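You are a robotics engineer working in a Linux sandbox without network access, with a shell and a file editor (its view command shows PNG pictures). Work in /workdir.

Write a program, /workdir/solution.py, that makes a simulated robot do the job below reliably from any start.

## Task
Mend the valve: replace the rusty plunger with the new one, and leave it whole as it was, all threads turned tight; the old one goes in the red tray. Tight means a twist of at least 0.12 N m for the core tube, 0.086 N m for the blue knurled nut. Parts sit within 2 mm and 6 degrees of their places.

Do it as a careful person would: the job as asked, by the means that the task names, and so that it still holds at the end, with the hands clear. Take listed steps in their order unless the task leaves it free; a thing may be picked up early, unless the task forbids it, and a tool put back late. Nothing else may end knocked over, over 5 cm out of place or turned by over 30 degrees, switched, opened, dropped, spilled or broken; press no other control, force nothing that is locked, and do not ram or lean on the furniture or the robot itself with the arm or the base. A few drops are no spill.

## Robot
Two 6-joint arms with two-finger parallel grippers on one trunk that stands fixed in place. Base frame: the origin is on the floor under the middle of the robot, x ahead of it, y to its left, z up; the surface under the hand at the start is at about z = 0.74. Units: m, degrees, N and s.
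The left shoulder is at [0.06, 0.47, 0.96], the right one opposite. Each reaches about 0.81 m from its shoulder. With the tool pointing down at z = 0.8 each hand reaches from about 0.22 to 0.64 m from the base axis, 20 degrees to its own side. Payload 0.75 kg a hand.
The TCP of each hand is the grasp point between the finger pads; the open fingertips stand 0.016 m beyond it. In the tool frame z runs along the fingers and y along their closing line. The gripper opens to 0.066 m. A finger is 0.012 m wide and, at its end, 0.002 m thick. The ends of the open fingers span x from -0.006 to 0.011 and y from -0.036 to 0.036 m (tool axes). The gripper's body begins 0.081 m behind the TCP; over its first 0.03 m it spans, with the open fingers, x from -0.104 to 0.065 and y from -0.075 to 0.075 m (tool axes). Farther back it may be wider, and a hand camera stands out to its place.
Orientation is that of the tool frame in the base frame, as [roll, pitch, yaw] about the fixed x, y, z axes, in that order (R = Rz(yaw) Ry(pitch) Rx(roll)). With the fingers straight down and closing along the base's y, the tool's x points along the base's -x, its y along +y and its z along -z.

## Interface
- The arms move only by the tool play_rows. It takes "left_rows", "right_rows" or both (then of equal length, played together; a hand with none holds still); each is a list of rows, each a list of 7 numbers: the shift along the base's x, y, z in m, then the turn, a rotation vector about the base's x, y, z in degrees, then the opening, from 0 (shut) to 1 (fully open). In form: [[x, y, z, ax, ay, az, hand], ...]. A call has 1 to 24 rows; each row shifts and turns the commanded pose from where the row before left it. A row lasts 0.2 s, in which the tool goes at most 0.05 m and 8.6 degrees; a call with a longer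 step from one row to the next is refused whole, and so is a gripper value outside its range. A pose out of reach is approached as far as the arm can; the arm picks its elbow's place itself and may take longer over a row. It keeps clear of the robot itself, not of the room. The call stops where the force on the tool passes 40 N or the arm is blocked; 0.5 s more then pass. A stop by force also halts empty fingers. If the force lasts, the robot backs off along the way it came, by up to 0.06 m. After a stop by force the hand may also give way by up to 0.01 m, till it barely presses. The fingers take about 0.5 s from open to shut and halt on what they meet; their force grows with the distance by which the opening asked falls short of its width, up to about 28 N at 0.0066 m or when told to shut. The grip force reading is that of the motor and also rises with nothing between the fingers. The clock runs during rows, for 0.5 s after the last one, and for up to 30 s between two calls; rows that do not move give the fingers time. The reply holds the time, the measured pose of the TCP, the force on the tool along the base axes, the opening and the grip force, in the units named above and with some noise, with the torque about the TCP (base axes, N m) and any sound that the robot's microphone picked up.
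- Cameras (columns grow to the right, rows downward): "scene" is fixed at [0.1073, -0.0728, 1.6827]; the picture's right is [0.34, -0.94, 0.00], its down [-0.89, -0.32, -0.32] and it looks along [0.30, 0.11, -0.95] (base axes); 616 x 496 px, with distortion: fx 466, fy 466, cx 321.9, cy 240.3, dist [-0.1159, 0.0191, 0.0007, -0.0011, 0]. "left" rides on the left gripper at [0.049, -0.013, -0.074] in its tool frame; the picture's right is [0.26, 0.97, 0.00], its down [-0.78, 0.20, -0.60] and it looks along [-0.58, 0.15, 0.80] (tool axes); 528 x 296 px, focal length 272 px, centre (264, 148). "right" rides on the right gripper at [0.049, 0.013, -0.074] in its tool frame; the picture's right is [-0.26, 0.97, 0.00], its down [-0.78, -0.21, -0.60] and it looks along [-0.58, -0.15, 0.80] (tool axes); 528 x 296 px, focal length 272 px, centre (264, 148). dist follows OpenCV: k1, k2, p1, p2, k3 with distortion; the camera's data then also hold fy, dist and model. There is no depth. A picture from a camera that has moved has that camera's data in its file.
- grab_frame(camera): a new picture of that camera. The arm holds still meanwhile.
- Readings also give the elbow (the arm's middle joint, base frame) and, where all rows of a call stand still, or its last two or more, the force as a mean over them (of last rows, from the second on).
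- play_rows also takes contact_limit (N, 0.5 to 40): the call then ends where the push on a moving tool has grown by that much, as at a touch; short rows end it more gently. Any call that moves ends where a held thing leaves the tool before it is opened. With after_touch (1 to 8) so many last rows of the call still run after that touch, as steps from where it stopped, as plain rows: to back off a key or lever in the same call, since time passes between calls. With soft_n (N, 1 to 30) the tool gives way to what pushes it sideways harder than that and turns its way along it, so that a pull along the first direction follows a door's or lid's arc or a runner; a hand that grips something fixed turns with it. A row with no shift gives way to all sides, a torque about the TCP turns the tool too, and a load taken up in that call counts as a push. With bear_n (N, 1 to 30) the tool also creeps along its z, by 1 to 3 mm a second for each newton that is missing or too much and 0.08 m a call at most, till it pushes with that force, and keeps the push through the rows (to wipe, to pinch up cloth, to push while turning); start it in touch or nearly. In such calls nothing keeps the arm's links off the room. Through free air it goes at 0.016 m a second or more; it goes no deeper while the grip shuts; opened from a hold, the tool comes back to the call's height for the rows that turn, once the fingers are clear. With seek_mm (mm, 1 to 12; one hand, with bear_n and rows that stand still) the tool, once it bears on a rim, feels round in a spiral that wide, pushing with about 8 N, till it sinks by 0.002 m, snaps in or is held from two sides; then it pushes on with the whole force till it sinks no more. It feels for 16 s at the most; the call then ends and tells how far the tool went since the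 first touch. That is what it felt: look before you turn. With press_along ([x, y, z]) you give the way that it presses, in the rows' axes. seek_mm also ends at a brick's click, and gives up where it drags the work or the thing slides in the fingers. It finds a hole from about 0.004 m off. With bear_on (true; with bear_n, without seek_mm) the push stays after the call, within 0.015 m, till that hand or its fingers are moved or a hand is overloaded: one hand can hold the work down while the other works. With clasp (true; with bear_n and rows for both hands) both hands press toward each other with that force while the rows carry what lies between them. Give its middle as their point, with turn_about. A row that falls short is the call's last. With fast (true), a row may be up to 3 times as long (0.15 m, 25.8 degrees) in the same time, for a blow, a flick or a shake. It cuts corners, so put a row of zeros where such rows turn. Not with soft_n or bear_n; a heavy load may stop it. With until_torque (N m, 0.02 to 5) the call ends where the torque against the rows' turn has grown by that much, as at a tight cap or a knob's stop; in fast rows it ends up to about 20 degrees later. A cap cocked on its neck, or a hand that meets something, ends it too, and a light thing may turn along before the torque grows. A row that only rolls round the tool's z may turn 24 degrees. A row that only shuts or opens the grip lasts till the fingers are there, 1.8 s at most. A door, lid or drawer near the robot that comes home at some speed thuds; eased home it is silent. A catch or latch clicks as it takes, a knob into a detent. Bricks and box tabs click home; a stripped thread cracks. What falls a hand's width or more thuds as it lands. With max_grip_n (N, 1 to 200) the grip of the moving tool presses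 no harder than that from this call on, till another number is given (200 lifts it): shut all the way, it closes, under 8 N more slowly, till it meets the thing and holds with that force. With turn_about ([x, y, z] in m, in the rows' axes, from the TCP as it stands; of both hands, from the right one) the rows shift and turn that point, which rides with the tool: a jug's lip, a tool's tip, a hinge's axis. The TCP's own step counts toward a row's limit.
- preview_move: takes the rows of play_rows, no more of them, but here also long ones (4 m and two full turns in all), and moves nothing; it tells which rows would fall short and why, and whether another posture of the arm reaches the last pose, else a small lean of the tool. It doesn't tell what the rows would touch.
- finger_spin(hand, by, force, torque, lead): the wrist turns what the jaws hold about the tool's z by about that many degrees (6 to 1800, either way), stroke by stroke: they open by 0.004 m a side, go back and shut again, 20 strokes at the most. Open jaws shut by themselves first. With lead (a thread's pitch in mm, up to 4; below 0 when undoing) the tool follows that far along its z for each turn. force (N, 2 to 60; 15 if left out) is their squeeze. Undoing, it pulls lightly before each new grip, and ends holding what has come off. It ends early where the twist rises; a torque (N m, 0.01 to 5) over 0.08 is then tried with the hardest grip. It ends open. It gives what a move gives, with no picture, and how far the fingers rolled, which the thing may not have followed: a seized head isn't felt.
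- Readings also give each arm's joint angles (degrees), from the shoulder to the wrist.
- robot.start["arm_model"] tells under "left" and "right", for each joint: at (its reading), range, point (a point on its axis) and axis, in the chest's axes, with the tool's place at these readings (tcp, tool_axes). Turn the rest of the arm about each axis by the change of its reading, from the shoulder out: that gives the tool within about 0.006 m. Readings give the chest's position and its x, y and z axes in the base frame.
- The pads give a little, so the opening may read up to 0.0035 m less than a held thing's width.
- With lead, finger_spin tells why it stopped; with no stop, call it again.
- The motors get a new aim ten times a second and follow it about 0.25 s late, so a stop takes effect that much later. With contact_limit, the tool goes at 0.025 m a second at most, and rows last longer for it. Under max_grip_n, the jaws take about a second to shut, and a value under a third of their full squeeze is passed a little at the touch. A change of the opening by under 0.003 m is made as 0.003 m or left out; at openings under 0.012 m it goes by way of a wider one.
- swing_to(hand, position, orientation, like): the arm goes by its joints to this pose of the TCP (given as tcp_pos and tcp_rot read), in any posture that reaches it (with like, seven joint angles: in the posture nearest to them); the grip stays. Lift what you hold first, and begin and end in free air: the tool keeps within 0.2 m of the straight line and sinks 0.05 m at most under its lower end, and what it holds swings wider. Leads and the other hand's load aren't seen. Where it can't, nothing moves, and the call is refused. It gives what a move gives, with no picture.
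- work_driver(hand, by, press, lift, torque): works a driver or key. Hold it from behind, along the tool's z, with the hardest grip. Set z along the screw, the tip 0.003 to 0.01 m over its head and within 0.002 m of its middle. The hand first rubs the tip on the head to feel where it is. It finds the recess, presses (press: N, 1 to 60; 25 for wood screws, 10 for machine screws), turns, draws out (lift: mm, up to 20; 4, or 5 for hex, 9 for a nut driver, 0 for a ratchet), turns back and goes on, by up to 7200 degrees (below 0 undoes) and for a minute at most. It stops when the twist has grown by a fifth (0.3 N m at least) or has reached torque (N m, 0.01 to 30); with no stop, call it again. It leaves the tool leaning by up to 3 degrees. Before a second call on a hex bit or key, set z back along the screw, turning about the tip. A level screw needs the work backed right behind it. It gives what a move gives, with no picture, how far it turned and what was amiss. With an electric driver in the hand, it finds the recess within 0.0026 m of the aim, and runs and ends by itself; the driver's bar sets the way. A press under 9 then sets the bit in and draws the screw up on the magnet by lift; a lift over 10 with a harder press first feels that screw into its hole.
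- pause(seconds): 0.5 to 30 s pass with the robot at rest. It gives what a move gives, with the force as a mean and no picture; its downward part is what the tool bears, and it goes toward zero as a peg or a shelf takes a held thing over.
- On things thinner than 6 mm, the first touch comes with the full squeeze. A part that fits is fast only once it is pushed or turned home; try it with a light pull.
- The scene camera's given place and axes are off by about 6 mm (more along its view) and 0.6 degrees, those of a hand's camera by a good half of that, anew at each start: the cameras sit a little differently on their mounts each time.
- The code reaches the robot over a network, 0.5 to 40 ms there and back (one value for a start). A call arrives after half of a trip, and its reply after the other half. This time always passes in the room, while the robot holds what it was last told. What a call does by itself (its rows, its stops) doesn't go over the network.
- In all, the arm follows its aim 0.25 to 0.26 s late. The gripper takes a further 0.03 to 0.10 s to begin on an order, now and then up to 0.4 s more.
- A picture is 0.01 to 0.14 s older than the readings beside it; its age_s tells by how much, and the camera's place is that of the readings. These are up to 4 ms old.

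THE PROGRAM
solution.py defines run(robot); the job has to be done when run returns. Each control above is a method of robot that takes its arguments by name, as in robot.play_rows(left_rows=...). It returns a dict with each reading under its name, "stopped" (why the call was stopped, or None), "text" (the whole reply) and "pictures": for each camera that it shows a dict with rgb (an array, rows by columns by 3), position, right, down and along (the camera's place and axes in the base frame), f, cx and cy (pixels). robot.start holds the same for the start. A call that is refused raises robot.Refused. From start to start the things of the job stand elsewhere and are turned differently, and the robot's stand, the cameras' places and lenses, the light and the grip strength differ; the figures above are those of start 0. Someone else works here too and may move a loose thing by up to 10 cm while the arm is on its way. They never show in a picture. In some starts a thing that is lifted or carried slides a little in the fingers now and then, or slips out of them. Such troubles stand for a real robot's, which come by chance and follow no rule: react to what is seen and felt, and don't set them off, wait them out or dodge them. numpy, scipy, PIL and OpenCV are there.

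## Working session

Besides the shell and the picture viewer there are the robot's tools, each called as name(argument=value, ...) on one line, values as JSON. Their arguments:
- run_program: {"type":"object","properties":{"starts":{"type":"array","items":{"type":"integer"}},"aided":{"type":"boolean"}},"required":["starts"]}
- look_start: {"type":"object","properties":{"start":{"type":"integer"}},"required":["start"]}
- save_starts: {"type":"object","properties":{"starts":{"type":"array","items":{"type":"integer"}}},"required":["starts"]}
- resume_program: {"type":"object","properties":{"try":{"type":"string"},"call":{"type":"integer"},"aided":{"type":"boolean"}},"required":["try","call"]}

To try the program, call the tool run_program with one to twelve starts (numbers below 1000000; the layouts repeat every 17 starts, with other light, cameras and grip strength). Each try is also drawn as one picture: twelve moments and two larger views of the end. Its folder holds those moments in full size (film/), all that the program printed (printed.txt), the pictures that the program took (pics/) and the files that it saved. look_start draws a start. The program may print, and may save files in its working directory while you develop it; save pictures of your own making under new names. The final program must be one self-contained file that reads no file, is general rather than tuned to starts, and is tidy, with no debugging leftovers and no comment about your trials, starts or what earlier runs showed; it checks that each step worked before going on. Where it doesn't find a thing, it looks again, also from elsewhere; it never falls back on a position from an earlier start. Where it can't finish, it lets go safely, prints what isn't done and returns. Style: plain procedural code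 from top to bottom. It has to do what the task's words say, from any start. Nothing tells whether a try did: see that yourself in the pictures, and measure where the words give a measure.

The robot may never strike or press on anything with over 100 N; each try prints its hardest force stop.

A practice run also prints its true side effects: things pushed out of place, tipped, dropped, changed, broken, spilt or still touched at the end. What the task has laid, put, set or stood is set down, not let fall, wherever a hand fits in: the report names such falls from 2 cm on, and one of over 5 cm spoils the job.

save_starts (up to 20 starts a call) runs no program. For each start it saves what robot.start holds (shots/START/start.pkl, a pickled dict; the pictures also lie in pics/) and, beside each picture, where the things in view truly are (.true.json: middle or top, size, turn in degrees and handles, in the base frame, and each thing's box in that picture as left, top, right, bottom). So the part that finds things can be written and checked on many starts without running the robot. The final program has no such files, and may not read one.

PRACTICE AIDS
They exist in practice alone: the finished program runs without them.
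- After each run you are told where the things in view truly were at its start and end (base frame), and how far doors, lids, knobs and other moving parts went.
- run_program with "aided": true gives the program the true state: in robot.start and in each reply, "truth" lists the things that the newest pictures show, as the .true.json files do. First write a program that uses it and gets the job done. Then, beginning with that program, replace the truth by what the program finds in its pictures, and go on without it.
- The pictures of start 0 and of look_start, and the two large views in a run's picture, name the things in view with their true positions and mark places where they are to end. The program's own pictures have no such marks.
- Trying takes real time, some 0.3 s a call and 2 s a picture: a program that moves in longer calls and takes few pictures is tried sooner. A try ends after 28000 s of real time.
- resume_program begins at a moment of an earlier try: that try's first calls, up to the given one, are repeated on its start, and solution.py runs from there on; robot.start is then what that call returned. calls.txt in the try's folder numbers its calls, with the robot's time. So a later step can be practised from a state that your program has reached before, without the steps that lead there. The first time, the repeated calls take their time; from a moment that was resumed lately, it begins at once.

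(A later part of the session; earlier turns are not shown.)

```bash
cd /workdir && cat src/30_arm.py src/40_bench.py
```

```text
# ---------------------------------------------------------------- the arms

JOINTS = [0, 1, 3, 4, 5, 6]
FULL_OPENING = 0.066
WRIST = 0.2  # from the TCP back to where the wrist's axes meet
REACH = 0.587  # from the shoulder to the wrist, with the elbow well bent
FULL_REACH = 0.591  # and with it as straight as it can be while the hand is still steady
STICKING = np.array([0.33, 0.62, 0.55, 0.12, 0.15, 0.25]) * DEG  # how far friction lets each joint trail its aim
SAG = np.array([0, -0.9, -0.65, 0, 0, 0]) * DEG  # and how far the arm's weight does


def new_arm(robot, hand):
    start = robot.start
    model = start["arm_model"][hand]
    chest = pose(start["chest position"], np.array(start["chest axes"]).T)
    arm = SimpleNamespace(
        robot=robot, hand=hand, zero=np.radians(model["at"])[JOINTS], limits=np.radians(model["range"])[JOINTS],
        axes=unit(np.array(model["axis"])[JOINTS] @ chest[:3, :3].T),
        points=place(chest, np.array(model["point"])[JOINTS]),
        rest=chest @ pose(model["tcp"], Rotation.from_matrix(np.array(model["tool_axes"]).T).as_matrix()),
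        errors=np.zeros(6), grip=1.0, fingers_mount=None)
    note(arm, start)
    arm.aim = arm.joints + SAG
    arm.mount = arm.given_mount = inverse(arm.read) @ camera_pose(start["pictures"][hand])
    return arm


def forward(arm, joints):
    """The tool's pose at joint angles, and its rates of shift and turn with each joint."""
    frame, axes, points = np.eye(4), [], []
    for axis, point, angle in zip(arm.axes, arm.points, joints - arm.zero):
        axes.append(frame[:3, :3] @ axis)
        points.append(place(frame, point))
        turn = cv2.Rodrigues(axis * angle)[0]
        frame = frame @ pose(point - turn @ point, turn)
    tool = frame @ arm.rest
    return tool, np.r_[np.cross(axes, tool[:3, 3] - np.array(points)).T, np.array(axes).T]


def backward(arm, tool, joints):
    """Joint angles near the given ones that bring the tool to a pose, and by how far they miss it."""
    weight = np.array([1, 1, 1, 0.2, 0.2, 0.2])
    for _ in range(40):
        there, rates = forward(arm, joints)
        miss, rates = step_between(there, tool) * weight, rates * weight[:, None]
        if np.linalg.norm(miss) < 1e-5:
            break
        step = np.linalg.solve(rates.T @ rates + (1e-6 + 0.1 * miss @ miss) * np.eye(6), rates.T @ miss)
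        joints = np.clip(joints + step, *arm.limits.T)
    return joints, np.linalg.norm(miss)


def true_tool(arm, joints, read, errors):
    return forward(arm, joints + errors)[0] @ inverse(forward(arm, joints)[0]) @ read


def note(arm, reply):
    """Take in the readings of a reply."""
    hand = arm.hand
    turn = Rotation.from_euler("xyz", reply[hand + "_tcp_rot"], degrees=True).as_matrix()
    arm.reply, arm.read = reply, pose(reply[hand + "_tcp_pos"], turn)
    arm.joints = backward(arm, arm.read, np.radians(reply[hand + "_joint angles"])[JOINTS])[0]
    arm.tool = true_tool(arm, arm.joints, arm.read, arm.errors)
    arm.opening = reply[hand + "_opening"]
    return reply


def drive(arm, aims, still=1, turn_limit=8.5 * DEG, **options):
    """Take the motors' aim through a list of joint angles, then let the arm come to rest."""
    poses = [forward(arm, joints)[0] for joints in [arm.aim, *aims]]
    steps = []
    for step in (step_between(*pair) for pair in zip(poses, poses[1:])):
        parts = int(max(np.linalg.norm(step[:3]) / 0.045, np.linalg.norm(step[3:]) / turn_limit)) + 1
        steps += [step / parts] * parts
    steps += [np.zeros(6)] * still
    rows = [[*step[:3], *np.degrees(step[3:]), arm.grip] for step in steps]
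    for first in range(0, len(rows), 24):
        reply = note(arm, arm.robot.play_rows(**{arm.hand + "_rows": rows[first:first + 24]}, **options))
        if reply["stopped"]:
            arm.aim = arm.joints
            raise Setback(reply["stopped"])
    arm.aim = [arm.aim, *aims][-1]
    return reply


def lag(arm):
    """How far each joint's aim is ahead of it, beyond what the arm's weight asks."""
    return arm.aim - SAG - arm.joints


def learn_aim(arm):
    """The robot doesn't tell the motors' aim, whose place drifts. In free air it can't lead the joints by much."""
    rates = np.linalg.inv(forward(arm, arm.aim)[1]) * np.repeat([3 * MM, 0.07 * DEG], 3)
    most = np.maximum(STICKING, 0.22 * DEG)
    gain = rates @ rates.T @ np.linalg.inv(rates @ rates.T + np.diag(most ** 2))
    for _ in range(6):
        arm.aim = arm.aim - gain @ (lag(arm) - np.clip(lag(arm), -most, most))


def led(ahead, change):
    """The lead that gets joints over their friction when they are to move by a change."""
    way = np.sign(change)
    return ahead + way * np.clip(0.85 * STICKING - way * ahead, 0, 3 * abs(change))


def nudge(arm, aim):
    """Make a small change of aim. The robot ignores such a change unless it comes with a larger one: a twist."""
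    return drive(arm, [aim + np.eye(6)[5] * 6 * DEG * np.sign(-aim[5] or 1), aim])


def stretch(arm, tool):
    """How far the wrist is from the shoulder."""
    return np.linalg.norm(place(tool, -Z * WRIST) - arm.points[1])


def in_reach(arm, tool, point=np.zeros(3), reach=REACH):
    """The pose, leaned outward about a point of the tool just so far that the wrist is within reach."""
    pivot = place(tool, point)
    axis = np.cross(level(heading(pivot - arm.points[1])), Z)
    leans = np.arange(0, 50, 0.1)[:, None] * DEG
    wrists = pivot + Rotation.from_rotvec(axis * leans).apply(place(tool, -Z * WRIST) - pivot)
    enough = np.r_[np.linalg.norm(wrists[:-1] - arm.points[1], axis=1) <= reach, True]
    return pose(pivot, axis * leans[enough.argmax()]) @ pose(-pivot) @ tool


def posture(arm, tool):
    """The joint angles that give a true pose of the tool, and by how far they miss it."""
    joints = arm.joints + arm.errors
    for _ in range(2):
        sideways = forward(arm, joints)[0][:3, :3].T @ tool[:3, 0]
        joints[5] = wrapped(joints[5] - heading(sideways))
        joints, miss = backward(arm, tool, joints)
    return joints, miss


def move(arm, tool, speed=0.03, still=1, free=True):
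    """Go straight to a true pose of the tool, through free air or not; the speed is the way for each row."""
    joints, ahead, aims = arm.joints + arm.errors, lag(arm), []
    first, spin = joints[5], posture(arm, tool)[0][5] - joints[5]
    unspun = tool @ pose(turn=Z * spin)
    step = step_between(arm.tool, unspun)
    count = int(max(np.linalg.norm(step[:3]) / speed, (np.linalg.norm(step[3:]) + abs(spin)) / (6 * DEG))) + 1
    for share in np.arange(1, count + 1) / count:
        before, waypoint = joints, in_reach(arm, nudged(arm.tool, step * share), reach=FULL_REACH + 2 * MM)
        joints = backward(arm, waypoint, np.r_[joints[:5], first])[0]
        joints[5] = first + spin * share
        ahead = led(ahead, joints - before)
        aims.append(joints - arm.errors + SAG + ahead)
    small = np.linalg.norm(step[:3]) < 3 * MM and count == 1
    if small:
        nudge(arm, aims[0])
    else:
        drive(arm, aims, still)
    if free:
        learn_aim(arm)


def wrist_swing(arm, tool, point, sideways=True):
    """The change of the wrist's joints alone, which hardly stick, that sets the heading and a point of the tool right."""
    rates = forward(arm, arm.joints + arm.errors)[1][:, 3:]
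    lever = arm.tool[:3, :3] @ point
    across = (rates[:3] + np.cross(rates[3:].T, lever).T)[:2]
    miss = np.r_[(place(tool, point) - place(arm.tool, point))[:2] * sideways, 0.2 * step_between(arm.tool, tool)[5]]
    return np.r_[0, 0, 0, np.linalg.lstsq(np.r_[across, 0.2 * rates[5:]], miss, rcond=0.05)[0]]


def settle(arm, tool, point=np.zeros(3), within=0.5 * MM, height=1.0 * MM, tries=14):
    """Move to a pose and correct until a point of the tool is at its place."""
    for _ in range(tries):
        miss = place(tool, point) - place(arm.tool, point)
        sideways, turn = np.linalg.norm(miss[:2]), np.linalg.norm(step_between(arm.tool, tool)[3:])
        if np.linalg.norm(force(arm)) > 22:
            break
        if sideways > 4 * MM or turn > 1.5 * DEG:
            move(arm, tool)
        elif abs(miss[2]) > height:
            change = np.eye(6)[1] * miss[2] / forward(arm, arm.joints)[1][2, 1]  # the shoulder alone
            nudge(arm, arm.joints + SAG + led(lag(arm), change) + change + wrist_swing(arm, tool, point))
            learn_aim(arm)
        elif sideways > within:
            nudge(arm, arm.aim + wrist_swing(arm, tool, point))
        else:
            return True
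    return False


def force(arm):
    """The force on the tool, friction included."""
    return np.array(arm.reply[arm.hand + "_contact_force"])


def creep(arm, tool, point, rise, went, steer=True):
    """Go a small step up or down, while the wrist keeps a point of the tool in line with its place at a pose.

    Takes how far the joints went in the step before, and gives how far in this one.
    """
    joints, pivot = arm.joints + arm.errors, place(arm.tool, point)
    alongside = in_reach(arm, shifted(tool, Z * (pivot - place(tool, point))), point, FULL_REACH)
    tilt = step_between(arm.tool, alongside)[3:] * [1, 1, 0]
    righting = unit(tilt) * np.clip(np.linalg.norm(tilt) - 0.8 * DEG, 0, 0.4 * DEG)
    change = backward(arm, pose(pivot + Z * rise, righting) @ pose(-pivot) @ arm.tool, joints)[0] - joints
    ahead = np.where(went * change > 0.3 * change ** 2, lag(arm), led(lag(arm), change))  # no lead once under way
    ahead[3:] = np.clip(lag(arm)[3:], -0.4 * DEG, 0.4 * DEG)  # the wrist gives way to a bore
    nudge(arm, arm.joints + SAG + ahead + change + 0.8 * wrist_swing(arm, tool, point, steer))
    return arm.joints + arm.errors - joints


def lower(arm, tool, point=np.zeros(3), careful=0.0, guided=0.0, press=4.0):
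    """Lower the tool to a pose, a point of it kept over its place, until it is there or something bears it.

    From `careful` above the pose it goes in fine steps; from `guided` above it, a bore steers it and may rub.
    Gives how far above the pose it has stopped.
    """
    free, borne, went = [], 0, np.zeros(6)
    for _ in range(70):
        *aside, gap = place(arm.tool, point) - place(tool, point)
        if gap < 0.5 * MM or borne >= 2 or free and np.linalg.norm(force(arm)) > 20:
            break
        drop = np.clip((gap - careful) / 2, 1.2 * MM, 6 * MM) if gap > guided else np.clip(gap / 4, 1.2 * MM, 3 * MM)
        if np.linalg.norm(aside) > 0.9 * MM and guided < gap < careful + 3 * MM and not borne:
            drop *= 0.3
        went = creep(arm, tool, point, -min(gap, drop), went, gap > guided)
        if gap > careful or len(free) < 2:
            free.append(force(arm))
        bearing = force(arm)[2] - min(np.median(free[-5:], axis=0)[2], free[0][2] + 3)
        borne = borne + 1 if bearing > press * (1.6 if gap < guided else 1) else 0
    return gap


def draw_up(arm, start, point, height):
    """Raise the tool to a height over a pose, a point of it kept over its place."""
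    went = np.zeros(6)
    for _ in range(int(height / MM)):
        if arm.tool[2, 3] < start[2, 3] + height:
            went = creep(arm, start, point, 3 * MM, went)


def roll(arm, angle, rise=0.0, rate=20 * DEG, **options):
    """Turn the last joint alone, anticlockwise as seen from above, while the tool rises."""
    count = int(abs(angle) / rate) + 1
    risen = backward(arm, shifted(forward(arm, arm.aim)[0], Z * rise), arm.aim)[0] - arm.aim
    return drive(arm, [arm.aim + (risen + np.eye(6)[5] * angle) * k / count for k in range(1, count + 1)],
                 turn_limit=23 * DEG, **options)


def set_jaws(arm, width, **options):
    arm.grip = float(np.clip(width / FULL_OPENING, 0, 1))
    return drive(arm, [], 2, **options)


def let_go(arm, width):
    """Take the strain off the arm, so that it stays where it is, and open the jaws."""
    nudge(arm, arm.joints + SAG)
    set_jaws(arm, width)


def pointing(position, yaw, lean=0.0):
    """A tool pose with the camera looking along the yaw and the fingers leaning that way from straight down."""
    return pose(position, Z * yaw) @ pose(turn=Y * (np.pi - lean))


# ---------------------------------------------------------------- the hand cameras

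def camera_pose(picture):
    axes = np.c_[picture["right"], picture["down"], picture["along"]]
    return pose(picture["position"], Rotation.from_matrix(axes).as_matrix())


def fingers(opening):
    return [finger(1, opening), finger(-1, opening)]


def placed(arm, view):
    """Put a view's camera where it truly was, by all that is known of the arm."""
    view.tool = true_tool(arm, view.joints, view.read, arm.errors)
    view.camera = view.tool @ arm.mount
    view.blockers = view.fingers = moved(fingers(view.opening), view.tool)
    return view


def look(arm):
    """A picture from the hand's camera."""
    picture = arm.robot.grab_frame(camera=arm.hand)["pictures"][arm.hand]
    arm.read = camera_pose(picture) @ inverse(arm.given_mount)
    arm.joints = backward(arm, arm.read, arm.joints)[0]
    arm.tool = true_tool(arm, arm.joints, arm.read, arm.errors)
    return placed(arm, SimpleNamespace(
        image=picture["rgb"].astype(np.float32), focal=picture["f"], maps=None, colours=None, glint=None,
        centre=np.array([picture["cx"], picture["cy"]]) - 0.5, joints=arm.joints, read=arm.read, opening=arm.opening))


def eyeing(arm, point, yaw, distance):
    """A pose within reach from which the camera sees a point between the fingertips."""
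    tool = pointing([0, 0, 0], yaw)
    seen = place(arm.mount, unit(np.array([0, -0.13, 1])) * distance)
    return in_reach(arm, shifted(tool, point - place(tool, seen)), seen)


def find_mount(arm, view):
    """Find how the camera sits on the hand from the outline of the open fingers."""
    local = SimpleNamespace(**{**vars(view), "camera": arm.mount, "blockers": []})
    model = fingers(arm.opening)
    guesses = search(local, model, [pose(arm.mount[:3, 2] * depth) for depth in np.arange(-20, 21, 2) * MM], 55)
    found = max((fit([local], model, guess, [4 * MM] * 3 + [0.3 * DEG] * 3, 3) for _, guess in guesses[:8]),
                key=lambda found: found.score)
    if found.score > 0.7:
        arm.mount = arm.fingers_mount = inverse(found.pose) @ arm.mount
        placed(arm, view)


def sighting(view, found):
    """Where a picture showed the valve, in the camera's own frame, and how surely."""
    turn = np.kron(np.eye(2), view.camera[:3, :3])
    spread = 0.3 * np.linalg.inv(found.information + np.eye(6)) + np.diag([0.15 * MM] * 3 + [0.06 * DEG] * 3) ** 2
    return SimpleNamespace(view=view, valve=inverse(view.camera) @ found.pose,
                           weight=np.linalg.inv(np.linalg.cholesky(turn.T @ spread @ turn)))


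def calibrate(arm, sightings, valve):
    """Work out the errors of the joints and of the camera's mount from sightings of the valve. Gives its pose."""
    prior = np.r_[[1 * DEG] * 3, [2.5 * DEG] * 3, [0.3 * MM] * 3, [0.25 * DEG] * 3, 0.05, 0.05, 2 * MM, 0.2]

    def unpack(values):
        errors, mount, (x, y, z, yaw) = np.split(values * prior, [6, 12])
        there = pose([valve[0, 3] + x, valve[1, 3] + y, TABLE + z], Z * (heading(valve[:3, 0]) + yaw))
        return errors, nudged(pose(), mount) @ arm.fingers_mount, there

    def misses(values):
        errors, mount, there = unpack(values)
        rows = []
        for seen in sightings:
            camera = true_tool(arm, seen.view.joints, seen.view.read, errors) @ mount
            rows.append(seen.weight @ step_between(seen.valve, inverse(camera) @ there))
        rows = np.concatenate(rows)
        return np.r_[values, rows / (1 + rows ** 2 / 16) ** 0.25]

    first = np.r_[arm.errors / prior[:6], np.zeros(10)]
    arm.errors, arm.mount, valve = unpack(least_squares(misses, first, xtol=1e-3, ftol=1e-4).x)
    note(arm, arm.reply)
    return valve
# ---------------------------------------------------------------- what is known of the bench

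CELL = 5 * MM


def new_thing(name, solids, colour, **more):
    """A loose thing.

    `colour` tells its pixels by their redness, blueness and lightness against the table's. `period` is the turn about
    its axis after which it looks the same again, and `rests` are the turns, in degrees, with which it can lie still.
    """
    corners = np.concatenate([solid.corners for solid in solids] + [np.zeros((1, 3))])
    thing = SimpleNamespace(name=name, solids=solids, colour=colour, corners=corners, height=corners[:, 2].max(),
                            period=0, rests=[0 * X], seat=None, seated=False, perched=False, pose=None,
                            last_seen=None)
    vars(thing).update(more)
    return thing


def new_part(name, solids, colour, seat, entry, guided, slack, tip, **more):
    """A part of the valve.

    In mm: the height of its seat; how far above that it first meets the valve, from where a bore guides it, and from
    where it finds its own way; and how high up the fingertips take it.
    """
    usual = dict(seat=pose(Z * seat * MM), entry=entry * MM, guided=guided * MM, slack=slack * MM, tip=tip * MM,
                 rests=[0 * X, 90 * Y], squeeze=200, thread=None, spin=0.0, seated=True, fitted=False)
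    return new_thing(name, solids, colour, **{**usual, **more})


def new_thread(length, width, tip, twist):
    """In mm: its length, and the width and height of the grip that turns it. The twist to reach, in N m."""
    return SimpleNamespace(length=length * MM, width=width * MM, tip=tip * MM, twist=twist, out=0.0, idle=[0.08])


def new_job(robot):
    def reddish(red, blue, light):
        return (red > 0.18) & (blue < 0)

    def steel(red, blue, light):
        return (red < 0.22) & (abs(blue) < 0.2)

    job = SimpleNamespace(
        arm=new_arm(robot, "left"), valve=None, held=None, hold=None,
        snags=[],  # poses that the hand has failed to get to
        nut=new_part("nut", NUT, lambda red, blue, light: blue > 0.1, 113.5, 10.5, 0, 11.3, 3,
                     rests=[0 * X, 90 * Y, 180 * Y], thread=new_thread(9, 28, 3.3, 0.14)),
        coil=new_part("coil", COIL, lambda red, blue, light: light < -0.4, 74, 50, 35, 16, 9,
                      period=360 * DEG, rests=[0 * X, -90 * Y, 180 * Y, 90 * X, -90 * X]),
        tube=new_part("core tube", TUBE, lambda red, blue, light: blue < 0.15, 56, 41, 21, 10, 28,
                      period=60 * DEG, rests=[0 * X, 103.6 * Y], thread=new_thread(4.3, 36, 9, 0.3)),
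        spring=new_part("spring", SPRING, reddish, 80, 8, 4, 4, 4.5, squeeze=10),
        old=new_part("rusty plunger", PLUNGER, reddish, 42, 16, 10, 7, 24),
        new=new_part("new plunger", PLUNGER, steel, 42, 16, 10, 7, 24, seated=False,
                     rests=[0 * X, 90 * Y, 180 * Y]),
        tray=new_thing("red tray", TRAY, lambda red, blue, light: red > 0.3, period=180 * DEG),
        holder=new_thing("plunger holder", HOLDER, steel, period=90 * DEG))
    job.things = [job.nut, job.coil, job.tube, job.spring, job.old, job.new, job.tray, job.holder]
    return job


def table(job):
    return job.valve[2, 3]


def middle(thing, frame):
    return place(frame, Z * thing.height / 2)


def upright(frame):
    return frame[2, 2] > 0.94


def outward(job, point):
    """The heading from the shoulder to a point."""
    return heading(point - job.arm.points[1])


def seat_of(thing, valve):
    """Where a part sits in a valve, as far as it is turned and screwed on."""
    out = np.clip(thing.thread.out, 0, thing.thread.length) if thing.thread else 0
    return valve @ thing.seat @ pose(Z * out, Z * thing.spin)


def whereabouts(job, thing):
    return seat_of(thing, job.valve) if thing.seated else thing.pose


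def standing_about(job, but=None):
    """The solids of the valve's body and of all things that rest at known places, but one."""
    things = [thing for thing in job.things if thing is not but and whereabouts(job, thing) is not None]
    return moved(BODY, job.valve) + [solid for thing in things for solid in moved(thing.solids, whereabouts(job, thing))]


def view_for(job, thing, view):
    """The view, with all that may hide the thing as its blockers."""
    view.blockers, view.glint = view.fingers + standing_about(job, thing), None
    if job.held is not None and job.held is not thing:
        view.blockers += moved(job.held.solids, view.tool @ job.hold)
    return view


def distance_to(solids, points):
    """At least how far points are from the nearest of some solids; inside one, below zero."""
    return np.min([(points @ solid.planes[:, :3].T + solid.planes[:, 3]).max(-1) for solid in solids], axis=0)


def within(frame, point, half_size):
    """Whether a point is over a rectangle, in mm, round a thing's middle."""
    return frame is not None and np.all(abs(place(inverse(frame), point)[:2]) < np.array(half_size) * MM)


def floor_under(job, point):
    """The height of what a thing would rest on there: the valve's plate, the tray, the holder or the table."""
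    if within(job.valve, point, [70, 40]):
        return table(job) + 7.5 * MM
    return table(job) + 4 * MM * (within(job.tray.pose, point, [47, 35]) or within(job.holder.pose, point, [24, 24]))


def table_like(job, colour):
    """Where colours are the table's; in shadow it is darker and greener."""
    red, blue, light = np.moveaxis(colour[..., :3] - job.table_colour, -1, 0)
    return (red < 0.04) & (red > -0.18) & (abs(blue) < 0.06) & (light > -0.9)


def map_table(job, views):
    """Work out from the views which cells round the valve are bare table."""
    steps = np.arange(-0.45, 0.45, CELL)
    job.cells = job.valve[:3, 3] + np.stack(np.meshgrid(steps, steps, [0], indexing="ij"), -1)[:, :, 0]
    near = np.linalg.norm(job.cells - job.valve[:3, 3], axis=2) < 0.15
    seen, shown = [], []
    for view in views:
        pixels = project(view, job.cells)
        covered = silhouette(view, view_for(job, None, view).blockers, 3).astype(np.float32)
        seen.append(in_picture(view, pixels) & (sample(covered, pixels) == 0))
        shown.append(sample(colours(view), pixels))
    seen, shown = np.array(seen), np.array(shown)
    job.table_colour = np.median(shown[seen & near], axis=0)[:3]
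    bare = (seen & table_like(job, shown)).sum(0) > 0.35 * seen.sum(0)
    bare |= distance_to(standing_about(job), job.cells + Z * 4 * MM) < 10 * MM
    labels = cv2.connectedComponents(cv2.morphologyEx(bare.astype(np.uint8), cv2.MORPH_OPEN, np.ones((7, 7))))[1]
    job.bare = labels == np.bincount(labels[near & (labels > 0)]).argmax()
    clutter = ~job.bare & (job.cells[..., 0] > PLATFORM.corners[:, 0].max() + 0.03)
    job.into_clutter = spread_from(clutter) - spread_from(~clutter)


def spread_from(mask):
    """How far each cell of a mask is from its edge."""
    return cv2.distanceTransform(mask.astype(np.uint8), cv2.DIST_L2, 5) * CELL


def at_cells(job, values, points):
    index = np.round((points[..., :2] - job.cells[0, 0, :2]) / CELL).astype(int).clip(0, len(values) - 1)
    return values[index[..., 0], index[..., 1]]


def box_points(*spans, spacing=13):
    """Points throughout a box. Its spans and their spacing are in mm."""
    steps = [np.linspace(low, high, int(np.ceil((high - low) / spacing)) + 1) for low, high in spans]
    return np.stack(np.meshgrid(*steps), -1).reshape(-1, 3) * MM


FINGER = np.concatenate([box_points((max(-1.4 - 0.35 * up, -24), min(8.6 + 0.25 * up, 28)), (0, min(2 + 0.4 * up, 25)),
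                                    (16 - up, 16 - up)) for up in (0, 6, 14, 24, 34, 44, 54, 65, 77)])
GRIPPER = np.r_[box_points((-24, 28), (-76, 76), (-99, -73)),  # the fingers' rail
                box_points((-105, -40), (-25, 25), (-131, -92)),  # the block behind it
                box_points((40, 65), (-24, 0), (-92, -72)),  # the camera
                [[*corner * MM, z * MM] for corner in polygon(90, 12) for z in range(-230, -140, 20)]]  # the wrist


def hand_points(opening):
    """Points of the fingers, the gripper's body and the wrist, in the tool's frame."""
    left = FINGER + Y * opening / 2
    return np.r_[left, left * [1, -1, 1], GRIPPER]


def crowding(job, tool, local, but=None):
    """How badly points of the hand lack room at a pose: 0 with ample room, 1 where one touches something.

    Whatever isn't bare table is taken as a hill that rises steeply from its edge.
    """
    points, wanted = place(tool, local), 4 * MM + 0.18 * (16 * MM - local[:, 2]).clip(0, 0.1)
    height = points[:, 2] - table(job)
    hill = np.maximum(np.maximum(height - 0.02, 0) / 2.5 - at_cells(job, job.into_clutter, points), height - 0.3)
    room = np.minimum(distance_to(standing_about(job, but) + [PLATFORM], points), hill)
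    return max(np.max(1 - np.minimum(room, 2 * height) / wanted), 0)


def awkwardness(job, tool, local, but=None, wrist=0.0):
    """The cost of a pose of the hand; over 4 it is out of the question. `wrist` is the last joint's preferred angle."""
    arm = job.arm
    joints, miss = posture(arm, tool)
    to_limits = np.minimum(joints - arm.limits[:, 0], arm.limits[:, 1] - joints)[[0, 1, 3, 4, 5]].min()
    snags = sum(np.linalg.norm(step_between(snag, tool) * np.repeat([1, 0.04], 3)) < 0.015 for snag in job.snags)
    return (7 * crowding(job, tool, local, but) ** 2 + 200 * (max(stretch(arm, tool) - REACH, 0) + miss) + 3 * snags
            + 20 * max(10 * DEG - to_limits, 0) + 8 * max(30 * DEG - joints[4], 0) + 0.3 * abs(joints[5] - wrist))


def free_spots(job):
    """Places on the table with room for a part and the hand, the best first and well apart."""
    from_valve = np.linalg.norm(job.cells - job.valve[:3, 3], axis=2)
    from_shoulder = np.linalg.norm((job.cells - job.arm.points[1])[..., :2], axis=2)
    room = np.min([spread_from(job.bare) - 0.01, distance_to(standing_about(job), job.cells + Z * 4 * MM) - 0.01,
                   from_valve - 0.085, job.cells[..., 0] - PLATFORM.corners[:, 0].max() - 0.04,
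                   0.6 - from_shoulder, from_shoulder - 0.22], axis=0)
    merit, spots = np.minimum(room, 0.05) + 0.3 * np.minimum(spread_from(job.bare), 0.1) - 0.1 * from_valve, []
    for _ in range(6):
        spots.append(job.cells[np.unravel_index(merit.argmax(), merit.shape)])
        merit[np.linalg.norm(job.cells - spots[-1], axis=2) < 0.05] = -1
    return spots


# ---------------------------------------------------------------- getting about

def load_points(job):
    """Points on the outside of the hand and of what it holds."""
    if job.held is None:
        return hand_points(FULL_OPENING)
    return np.r_[hand_points(job.arm.opening), place(job.hold, job.held.corners)]


def above(job, tool, height):
    """The pose, raised if need be till the hand and its load are at a height."""
    return shifted(tool, Z * max(height - place(tool, load_points(job))[:, 2].min(), 0))


def aloft(job, tool):
    """The pose, raised till the hand and its load pass over everything."""
    tops = [solid.corners[:, 2].max() for solid in standing_about(job)]
    return above(job, tool, max(table(job) + 0.07, *tops) + 0.018)


def travel(job, tool):
    """Go up, across and down to a pose."""
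    for stop in (aloft(job, job.arm.tool), aloft(job, tool), tool):
        if np.linalg.norm(step_between(job.arm.tool, stop)) > 3 * MM:
            move(job.arm, stop)


def view_from(job, tool):
    """A view from a pose, with empty fingers wide open."""
    if job.held is None and job.arm.grip < 1:
        travel(job, aloft(job, job.arm.tool))
        set_jaws(job.arm, FULL_OPENING)
    travel(job, tool)
    return look(job.arm)


def viewpoints(job, point, distance, count, but=None):
    """Poses with room for the hand from which the camera sees a point, from well different sides."""
    arm, yaws = job.arm, np.arange(-150, 151, 30) * DEG
    tools = [eyeing(arm, point, outward(job, point) + yaw, distance) for yaw in yaws]
    costs = np.array([awkwardness(job, tool, load_points(job)) + 2 * hidden(
        point[None], (tool @ arm.mount)[:3, 3], standing_about(job, but), 0)[0] for tool in tools])
    chosen = []
    while len(chosen) < count and costs.min() < 4:
        chosen.append(costs.argmin())
        costs += 1.5 * np.exp(-(wrapped(yaws - yaws[chosen[-1]]) / (60 * DEG)) ** 2)
        costs[chosen[-1]] = np.inf
    return [tools[k] for k in sorted(chosen)]


def vantage(job, tool, point, but=None):
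    """A pose from which the camera sees a point: the given one, drawn back a little if need be, or else another."""
    for back in (0, 0.03, 0.06):
        drawn = in_reach(job.arm, shifted(tool, level(heading(tool[:3, 0])) * back), reach=FULL_REACH)
        camera = drawn @ job.arm.mount
        _, down, along = place(inverse(camera), point)
        if down > -0.47 * along and not hidden(point[None], camera[:3, 3], standing_about(job, but), 0)[0]:
            return drawn
    return (viewpoints(job, point, 0.2, 1, but) + [tool])[0]
```

```bash
cd /workdir && cat src/50_finding.py
```

```text
# ---------------------------------------------------------------- finding things

ON_FLOOR = [4 * MM, 4 * MM, 0.6 * MM, 0.3 * DEG, 0.3 * DEG, 12 * DEG]
PERCHED = [4 * MM] * 3 + [12 * DEG] * 3
IN_VALVE = [0.4 * MM, 0.4 * MM, 1.5 * MM, 0.5 * DEG, 0.5 * DEG, 5 * DEG]


def unexplained(job, view):
    """The pixels that show neither the table, the valve's plate, the tray nor anything known; and the known ones."""
    colour = colours(view)
    red, blue, _ = np.moveaxis(colour[..., :3] - job.table_colour, 2, 0)
    known = silhouette(view, [solid for solid in view.blockers if not solid.backdrop], 3)
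    known |= silhouette(view, view.fingers, 6)
    backdrops = silhouette(view, [solid for solid in view.blockers if solid.backdrop]).astype(np.uint8)
    known |= cv2.morphologyEx(backdrops, cv2.MORPH_GRADIENT, np.ones((7, 7))) > 0
    plain = table_like(job, colour) & (abs(colour[..., 3]) < 0.11)
    plain = np.where(backdrops, (red > 0.3) & (blue > -0.25 * red), plain)
    plain = np.where(silhouette(view, moved(PLATE, job.valve)), blue > 0.1, plain)
    return ~plain & ~known, known


def sifted(job, thing, view):
    """The view for finding a loose thing, with its pixels that are known, unexplained, and of those like the thing."""
    view.odd, view.known = unexplained(job, view_for(job, thing, view))
    coloured = thing.colour(*np.moveaxis(colours(view)[..., :3] - job.table_colour, 2, 0))
    view.alike = view.odd & coloured
    if thing.perched:  # against the valve, its colour is all there is to go by
        rusty = moved(PLUNGER, seat_of(job.old, job.valve)) if job.old.seated else []
        view.odd, view.known, view.alike = np.zeros_like(coloured), silhouette(view, view.fingers + rusty, 6), coloured
        valve_view(job, view, thing)
    elif thing is job.new:
        view.glint = np.where(view.known, 0.5, view.alike)
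    return view


def grounded(job, thing, turn, point):
    """The pose in which a thing, turned so, rests with its middle over a point."""
    floor = table(job) if thing.seat is None else floor_under(job, point)
    return shifted(turn, np.r_[(point - middle(thing, turn))[:2], floor - place(turn, thing.corners)[:, 2].min()])


def attitudes(thing):
    """For each way in which a thing can rest, its poses with all headings that look different."""
    rests = [pose(turn=rest * DEG) for rest in thing.rests]
    periods = [max(thing.period, 0.1) if abs(rest[2, 2]) > 0.9 else 2 * np.pi for rest in rests]
    return [[pose(turn=Z * yaw) @ rest for yaw in np.arange(0, period, 15 * DEG)]
            for rest, period in zip(rests, periods)]


def either_way(thing, frame):
    """The pose and, if the thing lies, the pose with its ends the other way round."""
    turned = pose(middle(thing, frame), Z * np.pi) @ pose(-middle(thing, frame)) @ frame
    return [frame] if abs(frame[2, 2]) > 0.9 else [frame, turned]


def stands_out(thing, frame, views):
    """How well a thing's outline at a pose is filled with its colour and set off from what is round it (up to 1)."""
    solids, sums = moved(thing.solids, frame), np.zeros(4)
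    for view in views:
        inside = silhouette(view, solids) & ~view.known
        ring = silhouette(view, solids, 9) & ~silhouette(view, solids, 4) & ~view.known
        sums += [view.alike[inside].sum(), inside.sum(), view.odd[ring].sum(), ring.sum()]
    return sums[0] / (sums[1] + 60) - sums[2] / (sums[3] + 1)


def colour_spots(job, thing, view):
    """Where patches of a thing's colour and about its size lie, also ones that run into the clutter beyond the table."""
    size, points = np.sort(np.ptp(thing.corners, axis=0)), []
    pixels = np.moveaxis(np.indices(view.alike.shape)[::-1], 0, 2)
    over_table = at_cells(job, spread_from(job.bare), on_plane(view, pixels, table(job))) > 2 * CELL
    for area, pixel in patches(view.alike, 7) + patches(view.alike & over_table, 7):
        point = on_plane(view, pixel, table(job) + size[0] / 2)
        scale = pixel_scale(view, point)
        if (0.08 < area / scale ** 2 / size[1] / size[2] < 2.2 and scale > 600 and on_bench(job, thing, point)
                and all(np.linalg.norm(point - other) > size[2] / 4 for other in points)):
            points.append(point)
    return points


def on_bench(job, thing, point):
    """Whether a thing with its middle at a point would be on the bare table, or at its edge."""
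    return at_cells(job, spread_from(~job.bare), point) < np.ptp(thing.corners, axis=0).max() / 2 + 0.015


def rest_near(job, thing, views, view, turns, point):
    """The best fit to the views of a thing that rests near a point, in one of some turns, as one view suggests."""
    reach = int((np.ptp(thing.corners, axis=0).max() / 3 + 0.01) * pixel_scale(view, point))
    frame = match(view, thing.solids, [grounded(job, thing, turn, point) for turn in turns], reach, ON_FLOOR).pose
    centre = middle(thing, frame)
    height = middle(thing, grounded(job, thing, frame, centre))[2]
    frame = shifted(frame, on_plane(view, project(view, centre), height) - centre)
    found = max((fit(views, thing.solids, guess, ON_FLOOR, 3) for guess in either_way(thing, frame)),
                key=lambda found: found.score)
    found.merit = found.score * stands_out(thing, found.pose, views)
    if thing is job.nut and found.pose[2, 2] < -0.9:  # only a faint ring tells its underside from its top
        found.merit *= 1.15
    return found


def leads(job, thing, views, hints=()):
    """Poses at which the views seem to show a thing, the likeliest first. Hints are points to be tried in any case."""
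    views, distinct = [sifted(job, thing, view) for view in views], []
    fits = [rest_near(job, thing, views, view, turns, point) for view in views
            for point in [*colour_spots(job, thing, view), *hints] for turns in attitudes(thing)]
    for found in sorted(fits, key=lambda found: -found.merit):
        centre = middle(thing, found.pose)
        if (on_bench(job, thing, centre) and distance_to(standing_about(job, thing), centre) > 3 * MM
                and all(np.linalg.norm(centre - middle(thing, other.pose)) > 0.03 for other in distinct)):
            distinct.append(found)
    return distinct


def seen_at(job, thing, view, frame, reach):
    """The pose of a thing if the view shows it within some pixels of where it is expected, else None."""
    view = sifted(job, thing, view)
    fits = [match(view, thing.solids, [frame], pixels, ON_FLOOR) for pixels in (2, reach)]
    for found in fits:
        found.merit = found.score * stands_out(thing, found.pose, [view])
    found = max(fits, key=lambda found: found.merit)
    return found.pose if convincing(found, 0.26) else None


def convincing(found, least):
    return found.score > least and found.merit > least / 3


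def examine(job, thing, point):
    """Look closely at a point from several sides. Gives whether the thing is there."""
    views = [view_from(job, tool) for tool in viewpoints(job, point, 0.19, 3)]
    for found in leads(job, thing, views, [point])[:1]:
        if convincing(found, 0.39):
            thing.pose = thing.last_seen = found.pose
            return True
    return False


def recognise(job, thing, views):
    """Follow up the likeliest leads of some views. Gives whether the thing was found."""
    return any(lead.merit > 0.06 and examine(job, thing, middle(thing, lead.pose))
               for lead in leads(job, thing, views)[:2])


def hunt(job, thing):
    """Search for a thing where it was last seen, round the valve and on it, then farther out.

    Gives whether it was found.
    """
    def found_round(points):
        return any(recognise(job, thing, [view_from(job, tool) for tool in viewpoints(job, point, 0.3, 4)])
                   for point in points)

    centre, handled = job.valve[:3, 3], thing.seat is not None and thing.last_seen is not None
    last = centre if thing.last_seen is None else np.r_[thing.last_seen[:2, 3], table(job)]
    ring = [centre + level(angle) * 0.22 for angle in np.arange(0, 360, 60) * DEG]
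    return (found_round([last, centre] if np.linalg.norm(last - centre) > 0.02 else [centre])
            or handled and (in_valve(job, thing, 0.5) or on_valve(job, thing))
            or thing is job.spring and under_tube(job)
            or found_round(point for point in ring if at_cells(job, job.bare, point)))


def under_tube(job):
    """Move the core tube, in which the spring may have come along, and look whether the spring is left behind."""
    frame = job.tube.pose
    if frame is not None:
        shift(job, job.tube)
    return frame is not None and examine(job, job.spring, frame[:3, 3] + Z * 8 * MM)


def valve_model(job):
    """The valve with the coil and nut if they are on it, without the coil's connector."""
    parts = ((job.coil, COIL[:1]), (job.nut, NUT if job.nut.thread.out < 0.5 * MM else []))
    return BODY + [solid for part, solids in parts if part.seated for solid in stacked(solids, seat_of(part, pose()))]


def valve_view(job, view, but=None):
    """The view, with all that may hide the valve as its blockers, but one thing."""
    blockers = view_for(job, but, view).blockers
    view.blockers = view.fingers + blockers[len(view.fingers) + len(BODY):]
    return view


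def valve_in(job, view):
    """The valve's pose as this view shows it, which takes out what is left of the arm's errors hereabouts."""
    found = fit([valve_view(job, view)], valve_model(job), job.valve, [1.5 * MM] * 2 + [0.4 * MM] + [0.15 * DEG] * 3)
    return found.pose if found.score > 0.4 else job.valve


def match_seated(job, part, view, valve):
    """Fit a part at its seat, turned any way, and note how it is turned. Gives the fit's score."""
    seat = seat_of(part, valve)
    guesses = [seat @ pose(turn=Z * spin) for spin in np.arange(0, max(part.period, 0.1), 6 * DEG)]
    found = match(view_for(job, part, view), part.solids, guesses, 1, IN_VALVE)
    score = found.score * (np.linalg.norm(found.pose[:3, 3] - seat[:3, 3]) < 3 * MM)
    if score > 0.42:
        part.spin = heading((inverse(valve @ part.seat) @ found.pose)[:3, 0])
    return score


def in_valve(job, part, least):
    """Look whether a part sits in the valve. Short of a plain yes, it takes the least mean score from three sides."""
    scores = []
    for tool in viewpoints(job, middle(part, seat_of(part, job.valve)), 0.16, 3, part):
        view = view_from(job, tool)
        scores.append(match_seated(job, part, view, valve_in(job, view)))
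        if scores[-1] > 0.62:
            break
    part.seated = bool(scores) and (scores[-1] > 0.62 or np.mean(scores) > least)
    return part.seated


def perch(part, views, top):
    """The pose, level or aslant, at which the views seem to show a part near the valve's top."""
    turns = [pose(turn=Z * yaw * DEG) @ pose(turn=Y * tilt * DEG)
             for tilt in (15, 40, 68, 90, 112) for yaw in range(0, 360, 15)]
    guesses = search_jointly(views, part.solids, [shifted(turn, top - middle(part, turn)) for turn in turns],
                             box_points((-26, 26), (-26, 26), (-4, 22), spacing=1.5))
    fits = [fit(views, part.solids, guess, PERCHED) for _, guess in guesses[:10]]
    for found in fits:
        found.merit = found.score * stands_out(part, found.pose, views)
    return max(fits, key=lambda found: found.merit + found.score)


def on_valve(job, part):
    """Look whether a part has come to rest on top of the valve."""
    top = job.valve[:3, 3] + Z * (121 if job.coil.seated else 69) * MM
    part.perched = True
    views = [sifted(job, part, view_from(job, tool)) for tool in viewpoints(job, top, 0.18, 3)]
    found = perch(part, views, top)
    part.perched = convincing(found, 0.45)
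    if part.perched:
        part.pose = part.last_seen = found.pose
    return part.perched


def lose(thing, frame):
    thing.pose, thing.seated, thing.perched, thing.fitted, thing.last_seen = None, False, False, False, frame


def confirm(job, part):
    if not in_valve(job, part, 0.4):
        lose(part, seat_of(part, job.valve))
        raise Setback(f"the {part.name} isn't in its place")


def locate(job, thing):
    """Find a thing whose place isn't known. A part that was last seen over the valve may have dropped back in."""
    if whereabouts(job, thing) is None:
        over_valve = thing.last_seen is not None and within(job.valve, thing.last_seen[:3, 3], [40, 40])
        if not (thing.seat is not None and over_valve and in_valve(job, thing, 0.5) or hunt(job, thing)):
            raise Setback(f"the {thing.name} is nowhere to be seen")


# ---------------------------------------------------------------- the first look round

def spot_valve(job, view):
    """The best fit of the valve to the brass-coloured patches of a view, or None."""
    red, blue, light = np.moveaxis(colours(view)[..., :3], 2, 0)
    fits = []
    for _, pixel in patches((red - blue > 0.35) & (red < 0.4) & (blue < -0.2) & (light > np.log(60)), 7)[:4]:
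        there = on_plane(view, pixel, TABLE + 0.04) - Z * 0.04
        guesses = [pose(there, Z * yaw) for yaw in np.arange(0, 180, 10) * DEG]
        fits.append(match(view, valve_model(job), guesses, 22, [0.02] * 3 + [0.08] * 3))
    return max((found for found in fits if found.count > 100), key=lambda found: found.score, default=None)


def study_valve(job, guess):
    """Look at the valve from all round, and calibrate the arm on it. Gives the views, or None if it isn't there."""
    arm, views, sightings = job.arm, [], []
    job.valve = pose([*guess[:2, 3], TABLE], Z * heading(guess[:3, 0]))
    for yaw, distance in ((0, 0.33), (0, 0.25), (60, 0.21), (110, 0.2), (-55, 0.19), (-105, 0.2), (5, 0.17)):
        centre = job.valve[:3, 3] + Z * 0.06
        views.append(view_from(job, eyeing(arm, centre, outward(job, centre) + yaw * DEG, distance)))
        guesses = [job.valve @ pose(turn=Z * turn * DEG) for turn in (-4, 0, 4)]
        found = match(views[-1], valve_model(job), guesses, 40, [0.01] * 3 + [0.06] * 3, False)
        if found.score > 0.46 and found.count > 150:
            sightings.append(sighting(views[-1], found))
            job.valve = calibrate(arm, sightings, job.valve)
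        elif len(views) - len(sightings) > min(len(sightings), 2):
            return None
    return [placed(arm, view) for view in views]


def find_valve(job):
    """Scan the table from high up till the valve is found. Gives views of it."""
    arm = job.arm
    for bearing, radius in ((-45, 0.36), (-20, 0.36), (-70, 0.36), (-35, 0.28), (-55, 0.45), (5, 0.33)):
        move(arm, pointing([*(arm.points[1] + level(bearing * DEG) * radius)[:2], TABLE + 0.32], bearing * DEG))
        view = look(arm)
        if arm.fingers_mount is None:
            find_mount(arm, view)
        found = spot_valve(job, view)
        if arm.fingers_mount is not None and found is not None and found.score > 0.42:
            views = study_valve(job, found.pose)
            if views is not None:
                return views
    raise Setback("the valve is nowhere to be seen")


def survey(job):
    """Find the valve, the way its coil faces, the free table and the things on it."""
    views = find_valve(job)
    seats = [pose(job.coil.seat[:3, 3], Z * quarter * np.pi / 2) for quarter in range(4)]
    views = [view_for(job, job.coil, view) for view in views]
    job.coil.seat = max(seats, key=lambda seat: fit(views, COIL, job.valve @ seat, [0.5 * MM] * 3 + [DEG] * 3).score)
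    centre = job.valve[:3, 3] + Z * 0.22
    views += [view_from(job, in_reach(job.arm, pointing(centre, outward(job, centre) + yaw)))
              for yaw in np.arange(-150, 151, 60) * DEG]
    map_table(job, views)
    for thing in (job.tray, job.holder):
        for found in leads(job, thing, views)[:1]:
            if found.merit > 0.25:
                thing.pose = thing.last_seen = found.pose
    map_table(job, views)
    locate(job, job.tray)
    if not recognise(job, job.new, views):
        locate(job, job.new)
    map_table(job, views)
```

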